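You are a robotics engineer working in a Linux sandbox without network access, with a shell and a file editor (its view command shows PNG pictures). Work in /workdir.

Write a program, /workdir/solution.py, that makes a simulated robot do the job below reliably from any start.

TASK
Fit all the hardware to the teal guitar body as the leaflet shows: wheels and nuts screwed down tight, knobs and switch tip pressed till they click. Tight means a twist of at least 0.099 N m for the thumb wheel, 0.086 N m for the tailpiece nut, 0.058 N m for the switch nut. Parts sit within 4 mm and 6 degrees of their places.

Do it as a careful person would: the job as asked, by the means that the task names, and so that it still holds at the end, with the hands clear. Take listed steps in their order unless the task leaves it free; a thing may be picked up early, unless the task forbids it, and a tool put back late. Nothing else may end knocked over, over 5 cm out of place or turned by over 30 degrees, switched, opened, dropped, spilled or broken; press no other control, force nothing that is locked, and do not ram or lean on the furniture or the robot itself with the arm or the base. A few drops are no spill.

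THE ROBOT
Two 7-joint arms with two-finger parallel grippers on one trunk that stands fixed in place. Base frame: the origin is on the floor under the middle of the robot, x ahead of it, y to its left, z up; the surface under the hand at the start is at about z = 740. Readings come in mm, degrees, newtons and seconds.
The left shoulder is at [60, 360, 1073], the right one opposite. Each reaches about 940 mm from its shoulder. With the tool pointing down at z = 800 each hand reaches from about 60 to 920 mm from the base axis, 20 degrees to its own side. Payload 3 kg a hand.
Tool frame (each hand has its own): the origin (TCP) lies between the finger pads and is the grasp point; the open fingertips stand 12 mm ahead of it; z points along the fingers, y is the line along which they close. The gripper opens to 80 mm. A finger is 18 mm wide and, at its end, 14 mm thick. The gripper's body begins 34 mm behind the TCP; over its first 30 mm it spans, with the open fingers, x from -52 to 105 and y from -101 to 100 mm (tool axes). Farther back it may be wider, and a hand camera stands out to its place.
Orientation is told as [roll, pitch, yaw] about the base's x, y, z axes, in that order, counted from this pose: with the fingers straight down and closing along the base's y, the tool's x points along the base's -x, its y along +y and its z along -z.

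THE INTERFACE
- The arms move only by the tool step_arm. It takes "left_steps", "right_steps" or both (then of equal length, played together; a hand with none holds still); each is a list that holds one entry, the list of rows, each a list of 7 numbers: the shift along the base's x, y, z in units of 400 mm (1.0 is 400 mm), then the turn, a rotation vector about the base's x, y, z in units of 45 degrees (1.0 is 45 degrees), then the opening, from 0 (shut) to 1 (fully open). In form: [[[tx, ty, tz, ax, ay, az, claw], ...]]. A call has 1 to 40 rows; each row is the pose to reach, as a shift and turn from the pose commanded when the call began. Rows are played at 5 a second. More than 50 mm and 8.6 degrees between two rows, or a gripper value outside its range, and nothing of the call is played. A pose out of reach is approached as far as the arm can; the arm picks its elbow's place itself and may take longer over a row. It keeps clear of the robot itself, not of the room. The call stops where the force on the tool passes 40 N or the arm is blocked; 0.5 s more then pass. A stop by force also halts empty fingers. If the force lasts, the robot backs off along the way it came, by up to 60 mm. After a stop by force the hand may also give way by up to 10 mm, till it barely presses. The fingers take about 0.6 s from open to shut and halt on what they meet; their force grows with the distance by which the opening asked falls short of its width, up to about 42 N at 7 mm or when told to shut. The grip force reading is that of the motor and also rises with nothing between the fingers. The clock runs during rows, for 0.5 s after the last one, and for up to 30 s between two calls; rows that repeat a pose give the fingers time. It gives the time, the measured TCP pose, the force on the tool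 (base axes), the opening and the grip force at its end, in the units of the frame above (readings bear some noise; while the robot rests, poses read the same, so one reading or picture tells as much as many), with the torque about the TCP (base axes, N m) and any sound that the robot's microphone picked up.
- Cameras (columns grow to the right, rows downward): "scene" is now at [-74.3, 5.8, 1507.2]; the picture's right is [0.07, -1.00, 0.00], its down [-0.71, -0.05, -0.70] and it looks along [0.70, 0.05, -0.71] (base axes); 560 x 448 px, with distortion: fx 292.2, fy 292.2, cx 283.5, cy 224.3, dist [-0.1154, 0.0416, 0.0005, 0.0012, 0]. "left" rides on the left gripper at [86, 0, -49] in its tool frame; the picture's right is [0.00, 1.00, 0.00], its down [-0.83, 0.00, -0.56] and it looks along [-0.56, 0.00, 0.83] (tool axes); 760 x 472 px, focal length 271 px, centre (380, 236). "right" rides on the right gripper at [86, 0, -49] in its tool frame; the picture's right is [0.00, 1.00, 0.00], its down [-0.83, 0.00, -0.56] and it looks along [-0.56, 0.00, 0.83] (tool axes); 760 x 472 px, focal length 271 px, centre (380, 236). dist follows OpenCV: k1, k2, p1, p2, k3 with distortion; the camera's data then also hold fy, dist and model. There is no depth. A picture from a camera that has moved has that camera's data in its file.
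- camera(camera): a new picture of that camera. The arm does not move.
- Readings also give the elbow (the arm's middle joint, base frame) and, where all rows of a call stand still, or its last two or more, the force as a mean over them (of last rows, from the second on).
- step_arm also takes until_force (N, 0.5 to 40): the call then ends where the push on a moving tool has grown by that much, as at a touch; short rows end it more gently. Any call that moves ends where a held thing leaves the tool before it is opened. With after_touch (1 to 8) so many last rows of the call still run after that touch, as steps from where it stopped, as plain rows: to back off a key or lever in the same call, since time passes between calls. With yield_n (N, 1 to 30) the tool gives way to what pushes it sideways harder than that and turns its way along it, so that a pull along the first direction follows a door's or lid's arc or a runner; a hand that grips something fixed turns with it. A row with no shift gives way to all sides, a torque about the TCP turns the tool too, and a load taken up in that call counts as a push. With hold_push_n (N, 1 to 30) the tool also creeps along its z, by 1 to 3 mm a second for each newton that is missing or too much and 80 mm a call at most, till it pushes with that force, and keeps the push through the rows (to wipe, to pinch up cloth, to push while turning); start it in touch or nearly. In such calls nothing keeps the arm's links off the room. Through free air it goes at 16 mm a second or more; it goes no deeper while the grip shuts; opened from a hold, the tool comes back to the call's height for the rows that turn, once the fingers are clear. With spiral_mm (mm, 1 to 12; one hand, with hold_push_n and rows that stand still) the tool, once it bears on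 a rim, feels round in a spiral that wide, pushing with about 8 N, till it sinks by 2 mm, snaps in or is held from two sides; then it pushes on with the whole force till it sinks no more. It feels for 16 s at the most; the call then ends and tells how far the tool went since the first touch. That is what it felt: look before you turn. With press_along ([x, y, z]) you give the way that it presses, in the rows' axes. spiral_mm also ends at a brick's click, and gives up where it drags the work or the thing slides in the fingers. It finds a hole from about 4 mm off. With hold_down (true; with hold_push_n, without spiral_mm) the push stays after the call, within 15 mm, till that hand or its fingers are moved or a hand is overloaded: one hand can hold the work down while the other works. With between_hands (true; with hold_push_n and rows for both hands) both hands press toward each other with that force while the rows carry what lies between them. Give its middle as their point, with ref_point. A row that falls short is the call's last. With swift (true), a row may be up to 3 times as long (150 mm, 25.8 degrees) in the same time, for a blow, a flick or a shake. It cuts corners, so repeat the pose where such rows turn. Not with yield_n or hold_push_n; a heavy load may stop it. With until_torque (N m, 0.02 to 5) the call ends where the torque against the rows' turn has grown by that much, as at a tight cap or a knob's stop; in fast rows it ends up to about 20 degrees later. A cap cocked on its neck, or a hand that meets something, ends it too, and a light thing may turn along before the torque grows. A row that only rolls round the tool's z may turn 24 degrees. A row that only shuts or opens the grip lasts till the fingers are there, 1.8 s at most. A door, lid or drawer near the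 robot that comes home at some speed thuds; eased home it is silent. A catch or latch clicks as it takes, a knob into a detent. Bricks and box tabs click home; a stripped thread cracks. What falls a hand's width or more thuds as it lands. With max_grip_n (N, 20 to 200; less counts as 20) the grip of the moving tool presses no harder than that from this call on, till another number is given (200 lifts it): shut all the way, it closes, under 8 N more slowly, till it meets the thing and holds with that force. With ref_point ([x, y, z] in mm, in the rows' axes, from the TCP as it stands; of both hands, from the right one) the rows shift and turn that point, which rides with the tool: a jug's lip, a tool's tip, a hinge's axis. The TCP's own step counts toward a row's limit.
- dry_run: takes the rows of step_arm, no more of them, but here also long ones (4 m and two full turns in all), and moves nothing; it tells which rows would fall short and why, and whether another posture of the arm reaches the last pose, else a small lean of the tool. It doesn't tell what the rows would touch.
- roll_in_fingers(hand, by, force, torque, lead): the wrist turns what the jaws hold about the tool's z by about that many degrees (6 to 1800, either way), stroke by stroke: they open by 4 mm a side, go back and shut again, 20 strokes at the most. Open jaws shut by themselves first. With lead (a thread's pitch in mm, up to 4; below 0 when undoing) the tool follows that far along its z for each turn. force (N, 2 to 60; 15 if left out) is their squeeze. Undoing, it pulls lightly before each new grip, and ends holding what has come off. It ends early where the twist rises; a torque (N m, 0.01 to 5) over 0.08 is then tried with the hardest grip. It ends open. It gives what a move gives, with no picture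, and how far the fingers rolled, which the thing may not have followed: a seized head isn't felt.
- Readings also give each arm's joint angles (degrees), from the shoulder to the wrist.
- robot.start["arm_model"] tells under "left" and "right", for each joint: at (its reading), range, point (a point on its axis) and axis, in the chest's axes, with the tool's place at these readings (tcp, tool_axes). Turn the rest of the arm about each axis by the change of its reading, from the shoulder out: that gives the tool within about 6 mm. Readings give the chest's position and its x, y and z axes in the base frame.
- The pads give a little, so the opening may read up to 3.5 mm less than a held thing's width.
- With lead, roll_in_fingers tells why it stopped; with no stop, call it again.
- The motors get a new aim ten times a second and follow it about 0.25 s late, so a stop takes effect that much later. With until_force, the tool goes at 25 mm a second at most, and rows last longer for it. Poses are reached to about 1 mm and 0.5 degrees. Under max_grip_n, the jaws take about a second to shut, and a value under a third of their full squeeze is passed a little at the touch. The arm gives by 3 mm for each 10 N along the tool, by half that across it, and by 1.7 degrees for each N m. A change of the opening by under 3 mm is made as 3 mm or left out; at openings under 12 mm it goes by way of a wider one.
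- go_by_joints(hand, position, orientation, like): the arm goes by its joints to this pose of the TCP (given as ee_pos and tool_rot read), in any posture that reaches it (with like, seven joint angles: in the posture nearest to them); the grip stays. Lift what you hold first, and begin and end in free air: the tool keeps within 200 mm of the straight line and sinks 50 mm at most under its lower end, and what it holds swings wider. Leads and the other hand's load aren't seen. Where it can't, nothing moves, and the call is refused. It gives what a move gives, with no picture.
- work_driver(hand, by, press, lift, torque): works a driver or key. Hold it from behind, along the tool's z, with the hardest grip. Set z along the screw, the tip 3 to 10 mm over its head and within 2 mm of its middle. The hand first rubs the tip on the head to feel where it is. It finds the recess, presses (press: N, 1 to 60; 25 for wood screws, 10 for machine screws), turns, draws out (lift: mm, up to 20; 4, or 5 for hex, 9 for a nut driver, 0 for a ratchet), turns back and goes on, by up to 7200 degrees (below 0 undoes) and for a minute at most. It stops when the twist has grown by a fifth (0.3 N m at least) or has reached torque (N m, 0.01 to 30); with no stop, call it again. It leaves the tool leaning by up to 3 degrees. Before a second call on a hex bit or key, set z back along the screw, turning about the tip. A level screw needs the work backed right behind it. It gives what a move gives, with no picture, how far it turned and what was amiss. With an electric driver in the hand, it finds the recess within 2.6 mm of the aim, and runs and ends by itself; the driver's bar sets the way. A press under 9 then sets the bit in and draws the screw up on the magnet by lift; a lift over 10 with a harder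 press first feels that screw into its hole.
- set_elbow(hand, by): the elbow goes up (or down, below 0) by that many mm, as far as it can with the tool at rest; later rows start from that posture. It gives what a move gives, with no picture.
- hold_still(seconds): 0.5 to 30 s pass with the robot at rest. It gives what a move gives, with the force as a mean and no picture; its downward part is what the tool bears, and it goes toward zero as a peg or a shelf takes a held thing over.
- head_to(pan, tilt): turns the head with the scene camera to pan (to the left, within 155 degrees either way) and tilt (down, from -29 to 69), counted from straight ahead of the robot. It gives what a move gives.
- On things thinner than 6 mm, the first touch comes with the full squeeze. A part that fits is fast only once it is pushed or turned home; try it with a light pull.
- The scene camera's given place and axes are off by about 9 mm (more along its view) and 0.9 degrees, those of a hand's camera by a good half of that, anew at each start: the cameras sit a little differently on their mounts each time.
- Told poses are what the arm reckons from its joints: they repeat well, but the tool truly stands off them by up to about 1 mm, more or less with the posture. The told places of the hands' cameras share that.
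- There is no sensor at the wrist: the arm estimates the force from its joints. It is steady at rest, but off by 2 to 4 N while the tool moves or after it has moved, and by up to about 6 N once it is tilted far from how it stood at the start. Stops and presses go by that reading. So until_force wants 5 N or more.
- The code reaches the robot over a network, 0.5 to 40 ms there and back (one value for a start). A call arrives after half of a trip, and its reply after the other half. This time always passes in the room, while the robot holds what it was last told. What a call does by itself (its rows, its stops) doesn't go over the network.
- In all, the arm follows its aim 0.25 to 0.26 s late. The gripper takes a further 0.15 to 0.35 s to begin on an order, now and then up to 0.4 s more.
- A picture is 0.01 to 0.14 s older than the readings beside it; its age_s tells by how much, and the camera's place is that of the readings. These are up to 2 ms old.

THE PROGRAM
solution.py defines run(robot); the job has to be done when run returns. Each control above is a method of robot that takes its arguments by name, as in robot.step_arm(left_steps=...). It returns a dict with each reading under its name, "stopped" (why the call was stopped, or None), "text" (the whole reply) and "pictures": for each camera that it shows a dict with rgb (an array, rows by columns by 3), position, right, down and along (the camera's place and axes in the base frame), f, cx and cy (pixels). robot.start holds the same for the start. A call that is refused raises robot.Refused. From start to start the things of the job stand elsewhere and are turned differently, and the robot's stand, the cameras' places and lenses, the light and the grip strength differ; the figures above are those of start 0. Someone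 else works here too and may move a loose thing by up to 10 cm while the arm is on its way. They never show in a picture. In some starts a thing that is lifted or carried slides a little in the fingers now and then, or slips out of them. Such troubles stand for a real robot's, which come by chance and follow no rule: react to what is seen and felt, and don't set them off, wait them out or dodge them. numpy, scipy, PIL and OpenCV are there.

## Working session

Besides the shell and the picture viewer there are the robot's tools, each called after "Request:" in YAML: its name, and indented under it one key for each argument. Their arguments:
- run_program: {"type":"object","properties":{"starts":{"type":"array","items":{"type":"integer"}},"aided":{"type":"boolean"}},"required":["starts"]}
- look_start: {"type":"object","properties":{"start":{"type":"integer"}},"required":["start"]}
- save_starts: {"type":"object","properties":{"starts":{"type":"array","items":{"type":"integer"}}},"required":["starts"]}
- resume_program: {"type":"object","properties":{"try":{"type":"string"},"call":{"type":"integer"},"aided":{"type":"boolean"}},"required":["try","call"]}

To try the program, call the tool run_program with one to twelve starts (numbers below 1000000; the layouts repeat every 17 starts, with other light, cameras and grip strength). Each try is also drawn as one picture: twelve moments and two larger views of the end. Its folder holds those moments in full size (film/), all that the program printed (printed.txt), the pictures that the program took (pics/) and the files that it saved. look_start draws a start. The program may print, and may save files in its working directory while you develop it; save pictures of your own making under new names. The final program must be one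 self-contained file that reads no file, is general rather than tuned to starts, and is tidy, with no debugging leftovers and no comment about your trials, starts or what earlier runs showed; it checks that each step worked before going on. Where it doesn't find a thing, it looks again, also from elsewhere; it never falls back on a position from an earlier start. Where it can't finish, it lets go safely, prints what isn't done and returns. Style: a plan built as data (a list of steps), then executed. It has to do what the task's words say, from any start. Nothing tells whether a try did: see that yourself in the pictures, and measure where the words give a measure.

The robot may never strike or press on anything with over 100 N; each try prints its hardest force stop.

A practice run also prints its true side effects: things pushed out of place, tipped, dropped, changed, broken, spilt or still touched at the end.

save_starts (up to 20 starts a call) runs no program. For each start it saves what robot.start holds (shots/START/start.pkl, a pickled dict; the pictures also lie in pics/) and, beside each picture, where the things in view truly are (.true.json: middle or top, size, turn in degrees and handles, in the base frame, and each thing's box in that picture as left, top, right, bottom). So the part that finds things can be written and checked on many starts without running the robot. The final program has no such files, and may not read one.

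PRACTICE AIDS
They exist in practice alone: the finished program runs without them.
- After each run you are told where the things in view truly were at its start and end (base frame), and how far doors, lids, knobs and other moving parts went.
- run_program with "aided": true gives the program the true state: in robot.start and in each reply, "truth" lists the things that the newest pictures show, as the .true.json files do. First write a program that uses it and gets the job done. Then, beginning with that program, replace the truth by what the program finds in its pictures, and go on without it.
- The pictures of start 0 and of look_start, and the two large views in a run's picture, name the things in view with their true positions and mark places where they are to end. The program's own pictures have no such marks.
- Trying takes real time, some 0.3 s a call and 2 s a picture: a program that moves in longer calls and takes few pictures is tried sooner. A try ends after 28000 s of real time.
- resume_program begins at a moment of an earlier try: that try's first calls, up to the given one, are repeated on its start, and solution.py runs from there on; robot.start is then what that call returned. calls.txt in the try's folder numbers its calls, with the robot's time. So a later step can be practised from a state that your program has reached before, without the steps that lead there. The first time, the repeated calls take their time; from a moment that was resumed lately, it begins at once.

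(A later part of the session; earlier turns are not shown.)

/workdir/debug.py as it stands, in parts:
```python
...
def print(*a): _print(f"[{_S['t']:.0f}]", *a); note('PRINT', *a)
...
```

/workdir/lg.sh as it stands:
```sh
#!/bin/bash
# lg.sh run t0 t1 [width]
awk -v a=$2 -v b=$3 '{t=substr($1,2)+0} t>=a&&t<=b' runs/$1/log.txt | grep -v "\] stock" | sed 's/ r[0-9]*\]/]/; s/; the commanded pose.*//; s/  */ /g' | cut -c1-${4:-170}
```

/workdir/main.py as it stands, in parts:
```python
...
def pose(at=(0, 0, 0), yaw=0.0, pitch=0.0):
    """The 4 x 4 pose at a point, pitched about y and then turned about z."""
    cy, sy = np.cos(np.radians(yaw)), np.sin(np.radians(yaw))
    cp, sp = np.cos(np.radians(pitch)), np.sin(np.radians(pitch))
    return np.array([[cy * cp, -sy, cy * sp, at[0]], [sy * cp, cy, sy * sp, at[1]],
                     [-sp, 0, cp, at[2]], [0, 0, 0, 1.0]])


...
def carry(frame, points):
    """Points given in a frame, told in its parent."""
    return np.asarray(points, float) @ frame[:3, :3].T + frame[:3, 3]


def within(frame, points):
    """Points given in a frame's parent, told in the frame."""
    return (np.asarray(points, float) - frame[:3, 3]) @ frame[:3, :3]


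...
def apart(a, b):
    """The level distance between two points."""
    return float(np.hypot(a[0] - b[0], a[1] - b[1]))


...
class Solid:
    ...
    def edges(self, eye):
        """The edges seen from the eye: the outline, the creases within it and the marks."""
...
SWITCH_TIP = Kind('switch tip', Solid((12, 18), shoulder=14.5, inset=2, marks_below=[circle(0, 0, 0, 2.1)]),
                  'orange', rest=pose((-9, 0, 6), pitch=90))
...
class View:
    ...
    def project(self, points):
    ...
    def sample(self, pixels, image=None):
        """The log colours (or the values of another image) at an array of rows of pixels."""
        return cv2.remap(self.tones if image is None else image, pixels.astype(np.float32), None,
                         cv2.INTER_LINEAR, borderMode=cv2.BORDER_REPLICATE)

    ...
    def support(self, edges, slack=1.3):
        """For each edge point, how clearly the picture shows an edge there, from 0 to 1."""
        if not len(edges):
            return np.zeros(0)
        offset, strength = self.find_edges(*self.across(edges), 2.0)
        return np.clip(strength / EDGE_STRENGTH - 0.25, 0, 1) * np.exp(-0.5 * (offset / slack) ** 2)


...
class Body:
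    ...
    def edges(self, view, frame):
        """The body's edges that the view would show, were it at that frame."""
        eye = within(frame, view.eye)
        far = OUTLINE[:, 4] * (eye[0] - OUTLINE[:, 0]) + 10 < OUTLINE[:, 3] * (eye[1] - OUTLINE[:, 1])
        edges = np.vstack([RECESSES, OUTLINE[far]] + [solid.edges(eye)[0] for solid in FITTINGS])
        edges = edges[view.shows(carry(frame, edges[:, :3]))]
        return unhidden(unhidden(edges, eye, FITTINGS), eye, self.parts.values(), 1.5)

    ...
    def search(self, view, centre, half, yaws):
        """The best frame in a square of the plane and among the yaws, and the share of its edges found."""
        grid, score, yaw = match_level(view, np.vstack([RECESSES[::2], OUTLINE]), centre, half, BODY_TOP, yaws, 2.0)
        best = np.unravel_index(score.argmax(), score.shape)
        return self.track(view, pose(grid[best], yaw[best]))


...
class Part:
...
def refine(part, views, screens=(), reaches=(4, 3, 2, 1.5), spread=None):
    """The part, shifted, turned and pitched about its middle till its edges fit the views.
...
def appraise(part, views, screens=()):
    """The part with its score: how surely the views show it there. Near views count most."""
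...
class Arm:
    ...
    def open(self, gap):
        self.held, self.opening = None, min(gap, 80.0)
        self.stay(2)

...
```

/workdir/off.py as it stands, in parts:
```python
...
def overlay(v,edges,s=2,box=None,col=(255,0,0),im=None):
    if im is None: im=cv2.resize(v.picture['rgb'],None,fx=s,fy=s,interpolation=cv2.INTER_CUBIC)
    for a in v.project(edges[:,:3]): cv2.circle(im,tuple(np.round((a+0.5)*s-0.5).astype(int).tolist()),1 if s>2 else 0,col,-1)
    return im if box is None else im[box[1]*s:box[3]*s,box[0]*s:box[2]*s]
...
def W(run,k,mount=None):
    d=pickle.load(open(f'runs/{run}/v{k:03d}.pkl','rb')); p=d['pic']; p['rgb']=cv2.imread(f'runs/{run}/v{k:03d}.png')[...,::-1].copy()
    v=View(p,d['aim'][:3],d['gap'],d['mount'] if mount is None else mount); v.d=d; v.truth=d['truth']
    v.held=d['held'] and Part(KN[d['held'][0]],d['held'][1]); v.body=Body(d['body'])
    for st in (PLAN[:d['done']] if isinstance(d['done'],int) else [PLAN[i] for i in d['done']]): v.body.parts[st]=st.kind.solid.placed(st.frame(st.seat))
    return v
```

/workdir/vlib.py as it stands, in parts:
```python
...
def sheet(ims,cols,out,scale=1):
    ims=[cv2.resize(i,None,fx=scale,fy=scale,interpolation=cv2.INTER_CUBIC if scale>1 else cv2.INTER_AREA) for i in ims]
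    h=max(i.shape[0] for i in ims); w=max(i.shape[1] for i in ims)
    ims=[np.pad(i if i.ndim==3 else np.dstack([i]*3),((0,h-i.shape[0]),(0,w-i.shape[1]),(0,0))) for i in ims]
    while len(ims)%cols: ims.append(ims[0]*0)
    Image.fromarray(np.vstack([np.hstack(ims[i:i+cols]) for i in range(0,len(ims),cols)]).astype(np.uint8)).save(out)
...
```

View /workdir/v/a.png

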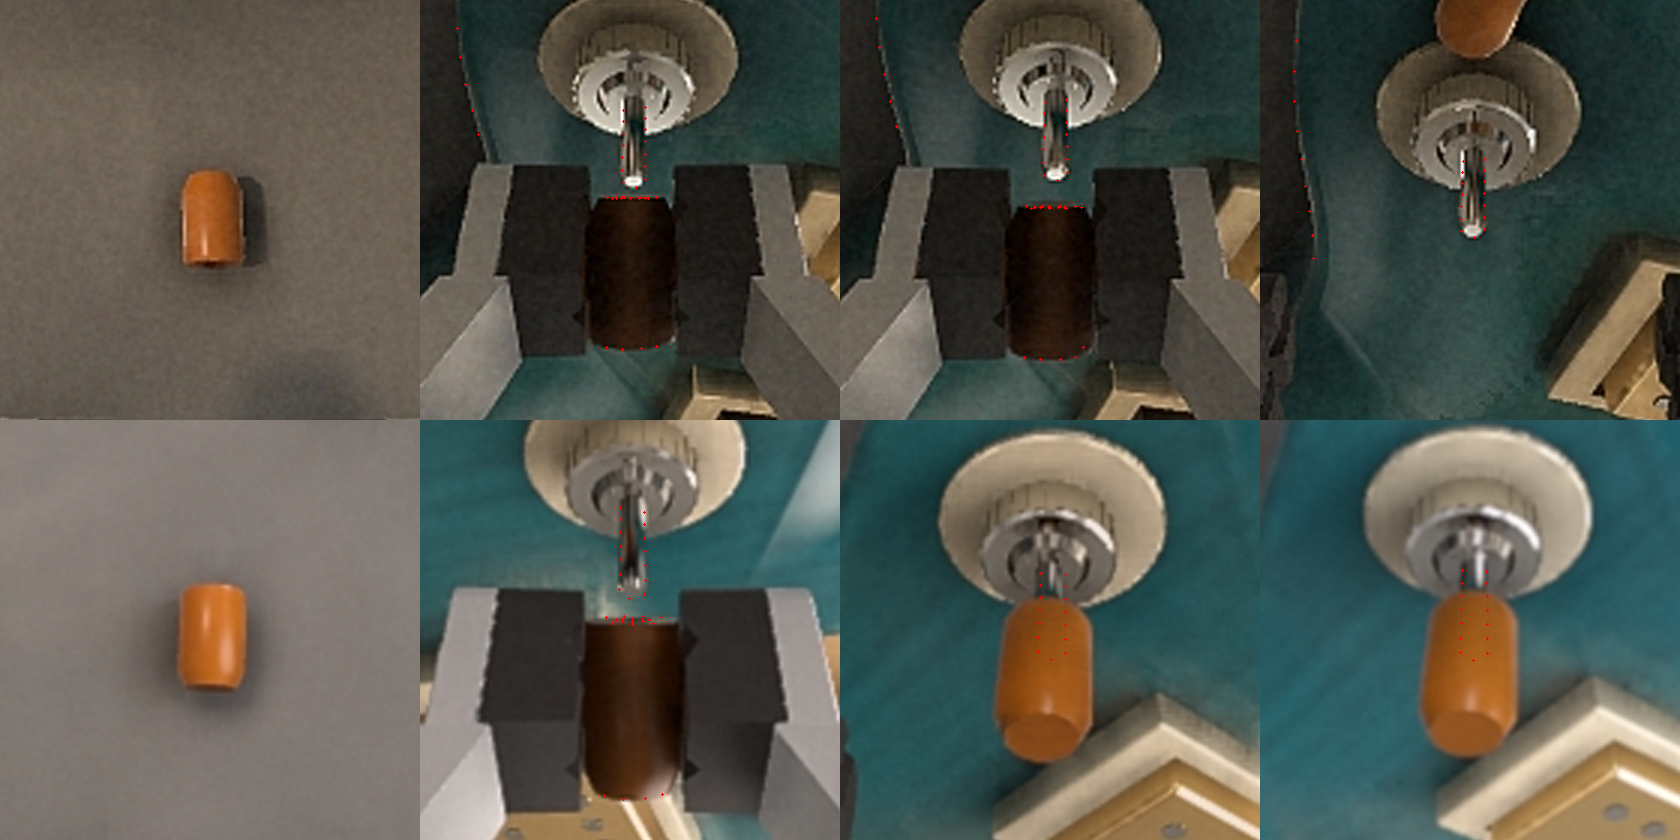

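```bash
cd /workdir && cat > t20.py <<'E'
from off import *
import glob,re
def flip(p): return Part(p.kind,pose(p.middle,180)@pose(-p.middle)@p.frame)
def redness(v,px): t=v.sample(px[None])[0]; return t[:,0]-t[:,2]
def taper(p,v):
    s=p.solid; out=[]
    sight=within(s.frame,v.eye); side=np.array([-sight[1],sight[0],0]); side/=np.linalg.norm(side)
    for z in (np.array([0.7,1.2,1.7]),18-np.array([0.7,1.2,1.7])):
        r=np.arange(-8,8.01,0.25)
        pts=carry(s.frame,(r[None,:,None]*side+z[:,None,None]*[0,0,1]).reshape(-1,3))
        q=redness(v,v.project(pts)).reshape(3,-1).mean(0)
        bg=np.median(np.r_[q[:4],q[-4:]]); fg=np.median(q[24:41])
        out.append(np.clip((q-bg)/(fg-bg),0,1).sum()*0.25)
    return out
ims=[];rows=[]
for d in sorted(glob.glob('runs/01[789]_*')):
    k=None
    for l in open(d+'/log.txt'):
        m=re.search(r'\] look (\d+)',l)
        if m: k=int(m[1])
        m=re.search(r'inspect switch tip \[(.*?)\]',l)
        if m:
            c=np.array(m[1].split(),float); v=W(d[5:],k)
            best=[]
            for yaw in range(0,180,30):
                p=refine(Part(SWITCH_TIP,pose((*c[:2],740),yaw)@SWITCH_TIP.rest),[v],reaches=(7,5,3,2,1.5),spread=(3,3,.2,20,.01))
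                best.append((v.support(p.edges(v)[0],1.2).mean(),p))
            p=max(best,key=lambda b:b[0])[1]
            ps=[refine(q,[v],reaches=(7,5,3,2,1.5)) for q in (p,flip(p))]
            sc=[appraise(q,[v]).score for q in ps]
            if max(sc)<0.3: continue
            if sc[1]>sc[0]: ps=ps[::-1]; sc=sc[::-1]
            ol=[v.support(q.edges(v)[0],0.7).mean() for q in ps]
            w=taper(ps[0],v)
            print(len(ims),d[5:],k,np.array(sc),np.array(ol),np.array(w))
            u,ww=v.project(p.middle).astype(int)
            im=overlay(v,np.c_[carry(ps[0].frame,[(0,0,22)]),0,0,0],3,(u-32,ww-32,u+32,ww+32),(0,255,255))
            cv2.putText(im,str(len(ims)),(3,15),0,0.5,(0,0,255),1); ims.append(im)
vlib.sheet(ims,9,'v/a.png')
E
python3 t20.py
```

```text
0 017_start4 18 [0.67 0.27] [0.77 0.38] [10.06  9.11]
1 017_start4 21 [0.68 0.58] [0.58 0.7 ] [11.43  9.74]
2 017_start6 19 [0.7  0.44] [0.73 0.61] [10.59  9.33]
3 017_start6 22 [0.71 0.58] [0.63 0.61] [11.13 10.19]
4 019_start0 81 [0.65 0.5 ] [0.8 0.7] [11.88  9.61]
5 019_start0 84 [0.71 0.63] [0.71 0.68] [10.66 10.27]
6 019_start0 85 [0.86 0.61] [0.82 0.7 ] [11.66  9.83]
7 019_start1 64 [0.72 0.5 ] [0.88 0.74] [10.33  9.48]
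8 019_start1 67 [0.8  0.64] [0.75 0.7 ] [10.92 10.15]
9 019_start10 68 [0.69 0.68] [0.86 0.62] [11.13  7.73]
10 019_start10 69 [0.8  0.53] [0.86 0.63] [11.38  9.55]
11 019_start11 125 [0.79 0.65] [0.73 0.67] [11.03  9.95]
12 019_start14 52 [0.72 0.49] [0.9  0.76] [11.24  9.93]
13 019_start14 55 [0.83 0.63] [0.8  0.71] [10.86  9.94]
14 019_start15 73 [0.75 0.73] [0.82 0.81] [10.22 10.59]
15 019_start15 76 [0.73 0.7 ] [0.73 0.87] [ 9.98 10.3 ]
16 019_start15 148 [0.56 0.5 ] [0.38 0.42] [10.45  8.95]
17 019_start15 149 [0.61 0.6 ] [0.5  0.46] [10.02  9.29]
18 019_start16 67 [0.71 0.69] [0.76 0.7 ] [10.3   8.94]
19 019_start16 70 [0.64 0.64] [0.77 0.7 ] [10.7  11.48]
20 019_start16 71 [0.65 0.6 ] [0.77 0.53] [11.12 10.28]
21 019_start16 72 [0.72 0.62] [0.72 0.66] [10.98 11.53]
22 019_start16 75 [0.76 0.62] [0.74 0.69] [10.55  9.75]
23 019_start2 77 [0.68 0.63] [0.82 0.6 ] [11.5   8.09]
24 019_start2 80 [0.73 0.61] [0.66 0.69] [11.43 10.17]
25 019_start5 62 [0.74 0.62] [0.78 0.68] [11.41 10.47]
26 019_start5 65 [0.76 0.61] [0.71 0.66] [10.88 10.  ]
27 019_start8 98 [0.73 0.48] [0.86 0.59] [10.73  9.59]
28 019_start8 101 [0.85 0.62] [0.82 0.7 ] [11.28 10.04]
```

View /workdir/v/a.png

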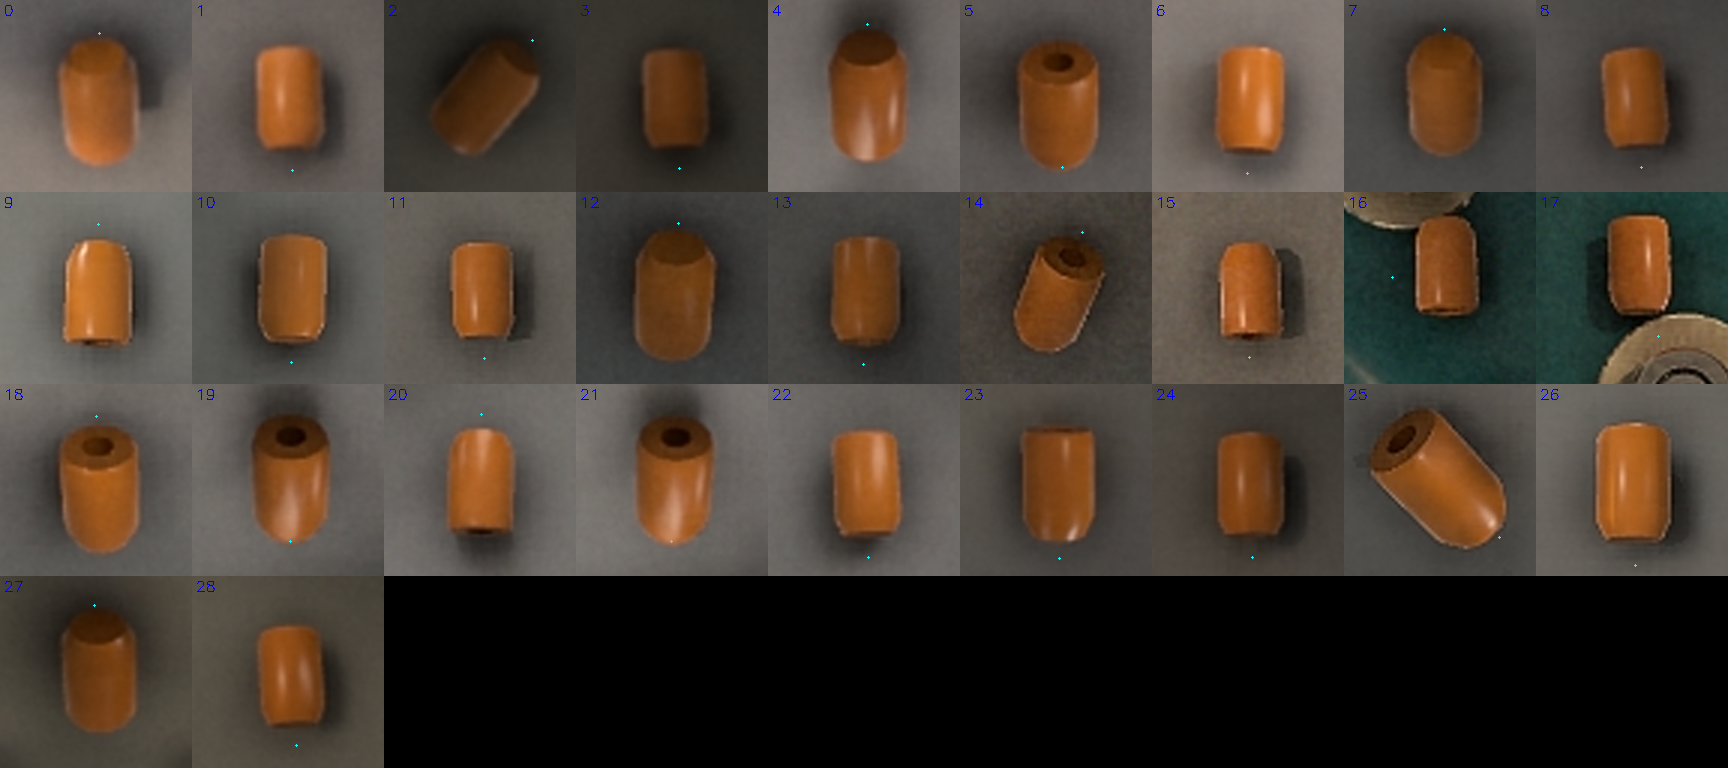

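```bash
cd /workdir && ./lg.sh 019_start15 880 1010 150 | grep -v "\] track"; grep -n "40 N" runs/019_start{1,8,14,15,12,13}/log.txt | cut -c1-100; ./lg.sh 019_start11 1615 1640 150
```

```text
[884 #501] look 44 left [ 617.1 -143.1 836.7 57.1 -0.3]
[884 #501] in place gold pickup 0.93 [ -0.2 0.3 -16.2]
[884 #501] DONE gold pickup
[884 #501] way pickup ring [495. 389.6 744. ] left Grip(turn=180, pitch=0, skew=0, along=0, room=7) None
[892 #506] look 45 left [495.3 389.5 795.4 -75.1 0.1]
[892 #506] inspect pickup ring [494.2 389.8 744.5] [-0.8 0.2 0.5] [('black pickup', 0.0), ('gold pickup', 0.0), ('pickup ring', 0.69)]
[896 #508] took pickup ring [ 0.2 -0.5 -0.2 0. 0. ] 49.00
[898 #509] PRINT pickup ring: there is no room to set the pickup ring in; looking again
[913 #518] look 46 left [457.3 432.8 916.9 -0.4 10. ]
[915 #522] look 47 left [527.7 333.1 889.4 0.1 24.9]
[925 #528] look 48 right [625. -60.8 909.3 0. 10.3]
[925 #528] body anew [618.2 -61. 782.3] -90.76 0.89
[930 #532] look 49 right [617.6 -61.3 837.1 1.3 -0.1]
[930 #532] in place pickup ring 0.37 [-0.2 0. -0.5]
[931 #536] look 50 right [618.6 -61.3 835.9 1.3 -0.1]
[931 #536] in place pickup ring 0.40 [ 0. 0.3 -0.3]
[933 #540] look 51 right [618.4 -61. 835.9 0.8 -0.1]
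[933 #540] in place pickup ring 0.36 [ 0.2 0.3 -0.4]
[935 #544] look 52 right [618.5 -61.1 835.9 1.3 0.4]
[935 #544] in place pickup ring 0.31 [-0.2 0.3 -0.7]
[940 #548] look 53 right [618. -61.7 836.5 145.2 0.1]
[940 #548] in place pickup ring 0.39 [-0.3 0. -0.1]
[940 #548] PRINT pickup ring: the pickup ring is not seated; looking again
[946 #552] look 54 right [624.2 -60.5 909.4 -0.1 9.9]
[946 #552] body anew [617.9 -61.1 782.2] -90.73 0.90
[950 #556] look 55 right [618.4 -61.4 835.6 1.5 -0.2]
[950 #556] in place pickup ring 0.28 [ 0.1 0.4 -0.8]
[952 #560] look 56 right [617.9 -61.3 837.1 1. -0.2]
[952 #560] in place pickup ring 0.39 [-0.1 -0.1 0.4]
[957 #564] look 57 right [617.9 -60.8 836.1 145.2 0.3]
[957 #564] in place pickup ring 0.39 [-0.4 -0.2 -0.3]
[963 #568] look 58 right [584.3 -11.8 916.9 0.1 9.9]
[965 #572] look 59 right [ 654.8 -111.9 888.7 -0.2 25.1]
[965 #572] way pickup ring [491.6 382.4 744.2] left Grip(turn=0, pitch=0, skew=0, along=0, room=7) None
[976 #579] look 60 left [491.2 382.4 795.3 29.7 -0.1]
[976 #579] inspect pickup ring [490.8 383.1 744.6] [-0.7 0.7 0.4] [('black pickup', 0.0), ('gold pickup', 0.0), ('pickup ring', 0.95)]
[980 #581] took pickup ring [-0.3 0.2 0. -0.3 0. ] 49.00
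[986 #586] look 61 left [618.8 -62.2 837.2 -0.8 -0.1]
[986 #586] hold 0.82 [ 0.6 0.1 -0. ] [-0. 0.1 -0.4] 49.00
[991 #589] lowered True 0.40 [-0.2 0.1 0.1 0.1 0.3] 0.30
[996 #595] look 62 left [617.7 -60.1 835.5 2. -0.2]
[996 #595] in place pickup ring 0.84 [ 0.2 -0.5 0.9]
[996 #595] DONE pickup ring
[996 #595] way pickup ring [694.2 353.9 744.6] left Grip(turn=180, pitch=0, skew=0, along=0, room=7) None
[1002 #600] look 63 left [694.5 354.2 795.4 -57.8 0.1]
[1002 #600] inspect pickup ring [693.2 354.7 744.7] [-0.9 0.8 0.1] [('black pickup', 0.0), ('gold pickup', 0.0), ('pickup ring', 0.9)]
[1007 #602] took pickup ring [-0.3 0. -0.1 0.1 0.4] 49.00
runs/019_start1/log.txt:120:[613 #329 r1846]    > step_arm stopped in row 9 (left hand): the force o
runs/019_start8/log.txt:223:[991 #590 r3721]    > step_arm stopped in row 9 (right hand): the force 
[1616 #1080] stroke 34 12 0.13
[1620 #1083] stroke 34 12 0.12
[1624 #1088] look 98 right [641.7 174. 836.3 159.8 0. ]
[1624 #1088] track [675.1 64.2 781.9] -94.00 0.93
[1624 #1088] in place tailpiece nut 0.70 [-0.1 0.2 14.8]
[1624 #1088] DONE tailpiece nut
[1624 #1088] way black pickup [605.6 497.9 755. ] left Grip(turn=270, pitch=0, skew=0, along=0, room=4) None
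[1635 #1095] look 99 left [605.5 498.4 813.8 -21.1 -0.2]
[1635 #1095] inspect black pickup [606.4 497.5 755.1] [ 0.8 -0.4 0.1] [('black pickup', 0.62), ('gold pickup', 0.57)]
[1638 #1096] > step_arm stopped in row 9 (left hand): the force on the tool changed by as much as was asked
[1638 #1096] PRINT black pickup: the fingers met something beside the black pickup; looking again
```

```bash
cd /workdir && python3 -c "
from off import *
ims=[]
for k in (99,):
    v=W('019_start11',k); ims.append(v.picture['rgb']); print([t for t in v.truth if apart(t['centre'],(606,498))<110])
vlib.sheet(ims,1,'v/a.png')
"; ./lg.sh 019_start11 1640 1700 150 | grep "way\|inspect\|took\|stopped"; ./lg.sh 019_start1 600 625 150;  ./lg.sh 019_start8 975 1000 150
```

```text
[{'name': 'black pickup', 'centre': [609.0, 508.0, 755.0], 'size': [38.0, 70.0, 30.0], 'yaw': 159.0, 'tilt': 0, 'foot_top_z': [740.0, 770.0]}, {'name': 'pickup ring', 'centre': [523.0, 456.0, 744.0], 'size': [50.0, 90.0, 8.0], 'yaw': 164.0, 'tilt': 0, 'foot_top_z': [740.0, 748.0]}]
[1668 #1121] way black pickup [609.7 507.1 755.2] left Grip(turn=0, pitch=0, skew=0, along=0, room=7) None
[1677 #1126] inspect black pickup [609.3 507.6 755.1] [-0.3 0.6 -0.1] [('black pickup', 0.77), ('gold pickup', 0.0)]
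[1681 #1128] took black pickup [-0.2 -0.4 -0.9 0.3 -0.1] 37.50
[1693 #1136] > step_arm stopped in row 10 (left hand): the force on the tool changed by as much as was asked
[1698 #1142] way gold pickup [604.7 336.5 755.1] left Grip(turn=0, pitch=0, skew=0, along=0, room=7) None
[600 #323] stroke 20 288.00 0.00
[610 #328] stroke 20 288.00 0.04
[613 #329] > step_arm stopped in row 9 (left hand): the force on the tool passed its limit at 40 N (the readings are from after the stop)
[623 #333] stroke 20 288.00 -0.01
[979 #584] stroke 20 288.00 0.07
[989 #589] stroke 20 288.00 0.17
[991 #590] > step_arm stopped in row 9 (right hand): the force on the tool passed its limit at 40 N (the readings are from after the stop)
```

View /workdir/v/a.png

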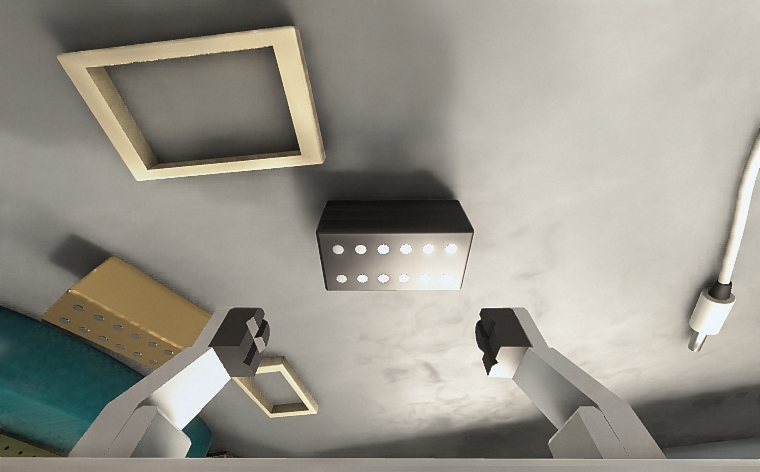

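```bash
cd /workdir && cp -r src src_019 && cat ed.py && cat t5.py t10.py par.sh
```

```text
def sub(path, old, new, count=1):
    path='/workdir/src/'+[f for f in __import__('os').listdir('/workdir/src') if f.startswith(path)][0]
    s=open(path).read(); assert old in s, (path, old); open(path,'w').write(s.replace(old,new,count))
def between(path, a, b, new):
    path='/workdir/src/'+[f for f in __import__('os').listdir('/workdir/src') if f.startswith(path)][0]
    s=open(path).read(); i=s.index(a); j=s.index(b,i) if b else len(s); open(path,'w').write(s[:i]+new+s[j:])
from off import *
import sys
SMALL=[k for k in KINDS if k.solid.round]; BIG=[k for k in KINDS if not k.solid.round]
for i in map(int,sys.argv[1:]):
    t0=time.time(); b=M[i,'R'][1]; P=true_parts(i); gx,gy=b[:2,3]
    scr=[span((-180,170),(-120,115),(-42,0)).placed(b)]
    poly=CONTOUR.astype(np.float32)
    allowed=lambda p: cv2.pointPolygonTest(poly,tuple(within(b,p)[:2]),True)<-5 and not (p[0]>gx+190 and gy-280<p[1]<gy+60)
    F=find_parts(survey(i,('AL','BL')),BIG,(gx+95,gy+380),(300,330),740,allowed,scr)+find_parts(survey(i,('AR','BR')),SMALL,(gx+95,gy-230),(300,330),740,allowed,scr)
    msg=[]; lo=1
    for p in P:
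        m=[f for f in F if np.linalg.norm(f.middle-p.middle)<6]
        if not m: msg.append(f'MISS {p.kind.name} {p.middle[:2]}')
        elif m[0].kind is not p.kind: msg.append(f'WRONG {p.kind.name}->{m[0].kind.name} {m[0].score:.2f}')
        elif m[0].score<0.6: msg.append(f'low {p.kind.name} {m[0].score:.2f}')
        F=[f for f in F if not any(f is a for a in m)]
    print(i,round(time.time()-t0),msg,[(f.kind.name,f.middle[:2].round().tolist(),round(f.score,2)) for f in F if f.score>0.45],flush=True)
# offline planning test on the 16 layouts
from off import *
import main,sys
main.note=lambda *a:None
class Fake:
    Refused=ValueError
    def __init__(s,i): s.start=vlib.start(i)
    def dry_run(s,**k): return {'text':''}
ROOM=pickle.load(open('room.pkl','rb')) if os.path.exists('room.pkl') else {}
def bench_of(i):
    B=Bench(); B.body=Body(M[i,'R'][1]); Vs=survey(i)
    f=f'v/room{i}.pkl'
    if not os.path.exists(f):
        fr=find_table_front(Vs[:2],B.body); L,sh=find_leaflet(Vs[:2]+survey(i,('C0R','C0L')),fr+600,B.body); print('leaf',sh)
        B.furnish(fr,L,420)
        P=likeliest(list(find_parts(survey(i,('AR','BR')),[SWITCH_NUT,SWITCH_TIP],(fr+295,B.body.frame[1,3]-290),(295,290),TABLE,B.on_table,B.screens)))
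        pickle.dump((fr,L,[(p.kind.name,p.frame,p.score) for p in P]),open(f,'wb'))
    fr,L,P=pickle.load(open(f,'rb')); B.furnish(fr,L,420)
    T=[p for p in true_parts(i) if p.kind not in (SWITCH_NUT,SWITCH_TIP)]
    for p in T:
        if p.kind is SWITCH_RING: p.frame[2,3]+=18
    for k in (SWITCH_NUT,SWITCH_TIP):
        c=[Part(k,f,1.0) for n,f,s in P if n==k.name and not any(overlap(Part(k,f),t) for t in T)]
        T+=c[:1]
    B.note_parts(T); return B
if __name__=='__main__':
  for i in map(int,sys.argv[1:]):
    t0=time.time(); B=bench_of(i); R=Fake(i); arms=[Arm(R,'left'),Arm(R,'right')]; out=[]
    for st in PLAN:
        c=[p for p in B.loose if p.kind is st.kind]
        if not c: out.append('none:'+st.kind.name); continue
        p=c[0]; A=sorted(arms,key=lambda a:apart(a.shoulder,p.middle)); t1=time.time()
        d=B.direct_grip(A,p,st); w=(*d,None) if d else B.fetch(A,p,st)
        if w is None: out.append(f'FAIL {st.kind.name} {p.middle[:2]}')
        else:
            a,g,pd=w
            if pd is not None or (g.pitch and not st.kind.lies) or a is not A[0] or g.room<7: out.append(f'{st.kind.name}{p.middle[:2].round()} {a.side[0]} t{g.turn} p{g.pitch} s{g.skew} a{g.along} r{g.room} {None if pd is None else pd.round()} {time.time()-t1:.0f}s')
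            a.aim=a.rest.copy(); a.held=None
            try:
                top=B.above(a.wind(g.aim(p))); B.route(a,top,g.opening(p)); a.held=g.held(p,g.aim(p)); a.aim=B.above(lifted(a.wind(g.aim(p)),12),a.held)
                if pd is None: y=B.seat_yaw(a,st,a.held); B.route(a,B.seat_aim(a,st,a.held,y,42),20)
                else: B.route(a,B.above(lifted(pd,12),a.held),20)
            except Trouble as e: out.append(f'ROUTE {st.kind.name}')
        if st.finish=='screw':
            n=[len(B.upright_aims(a,st,st.seat+13.7,st.kind.solid.size[0]+8)) for a in arms]
            if max(n)<25: out.append(f'turn {st.kind.name} {n}')
        B.loose.remove(p); B.body.parts[st]=st.kind.solid.placed(st.frame(st.seat))
    print(i,round(time.time()-t0),' | '.join(out),flush=True)
export OMP_NUM_THREADS=1 OPENBLAS_NUM_THREADS=1; (python $1 0 1 2 3 4 5 6 7 > /tmp/a.txt 2>&1 & python $1 8 9 10 11 12 13 15 16 > /tmp/b.txt 2>&1; wait); cat /tmp/a.txt /tmp/b.txt
```

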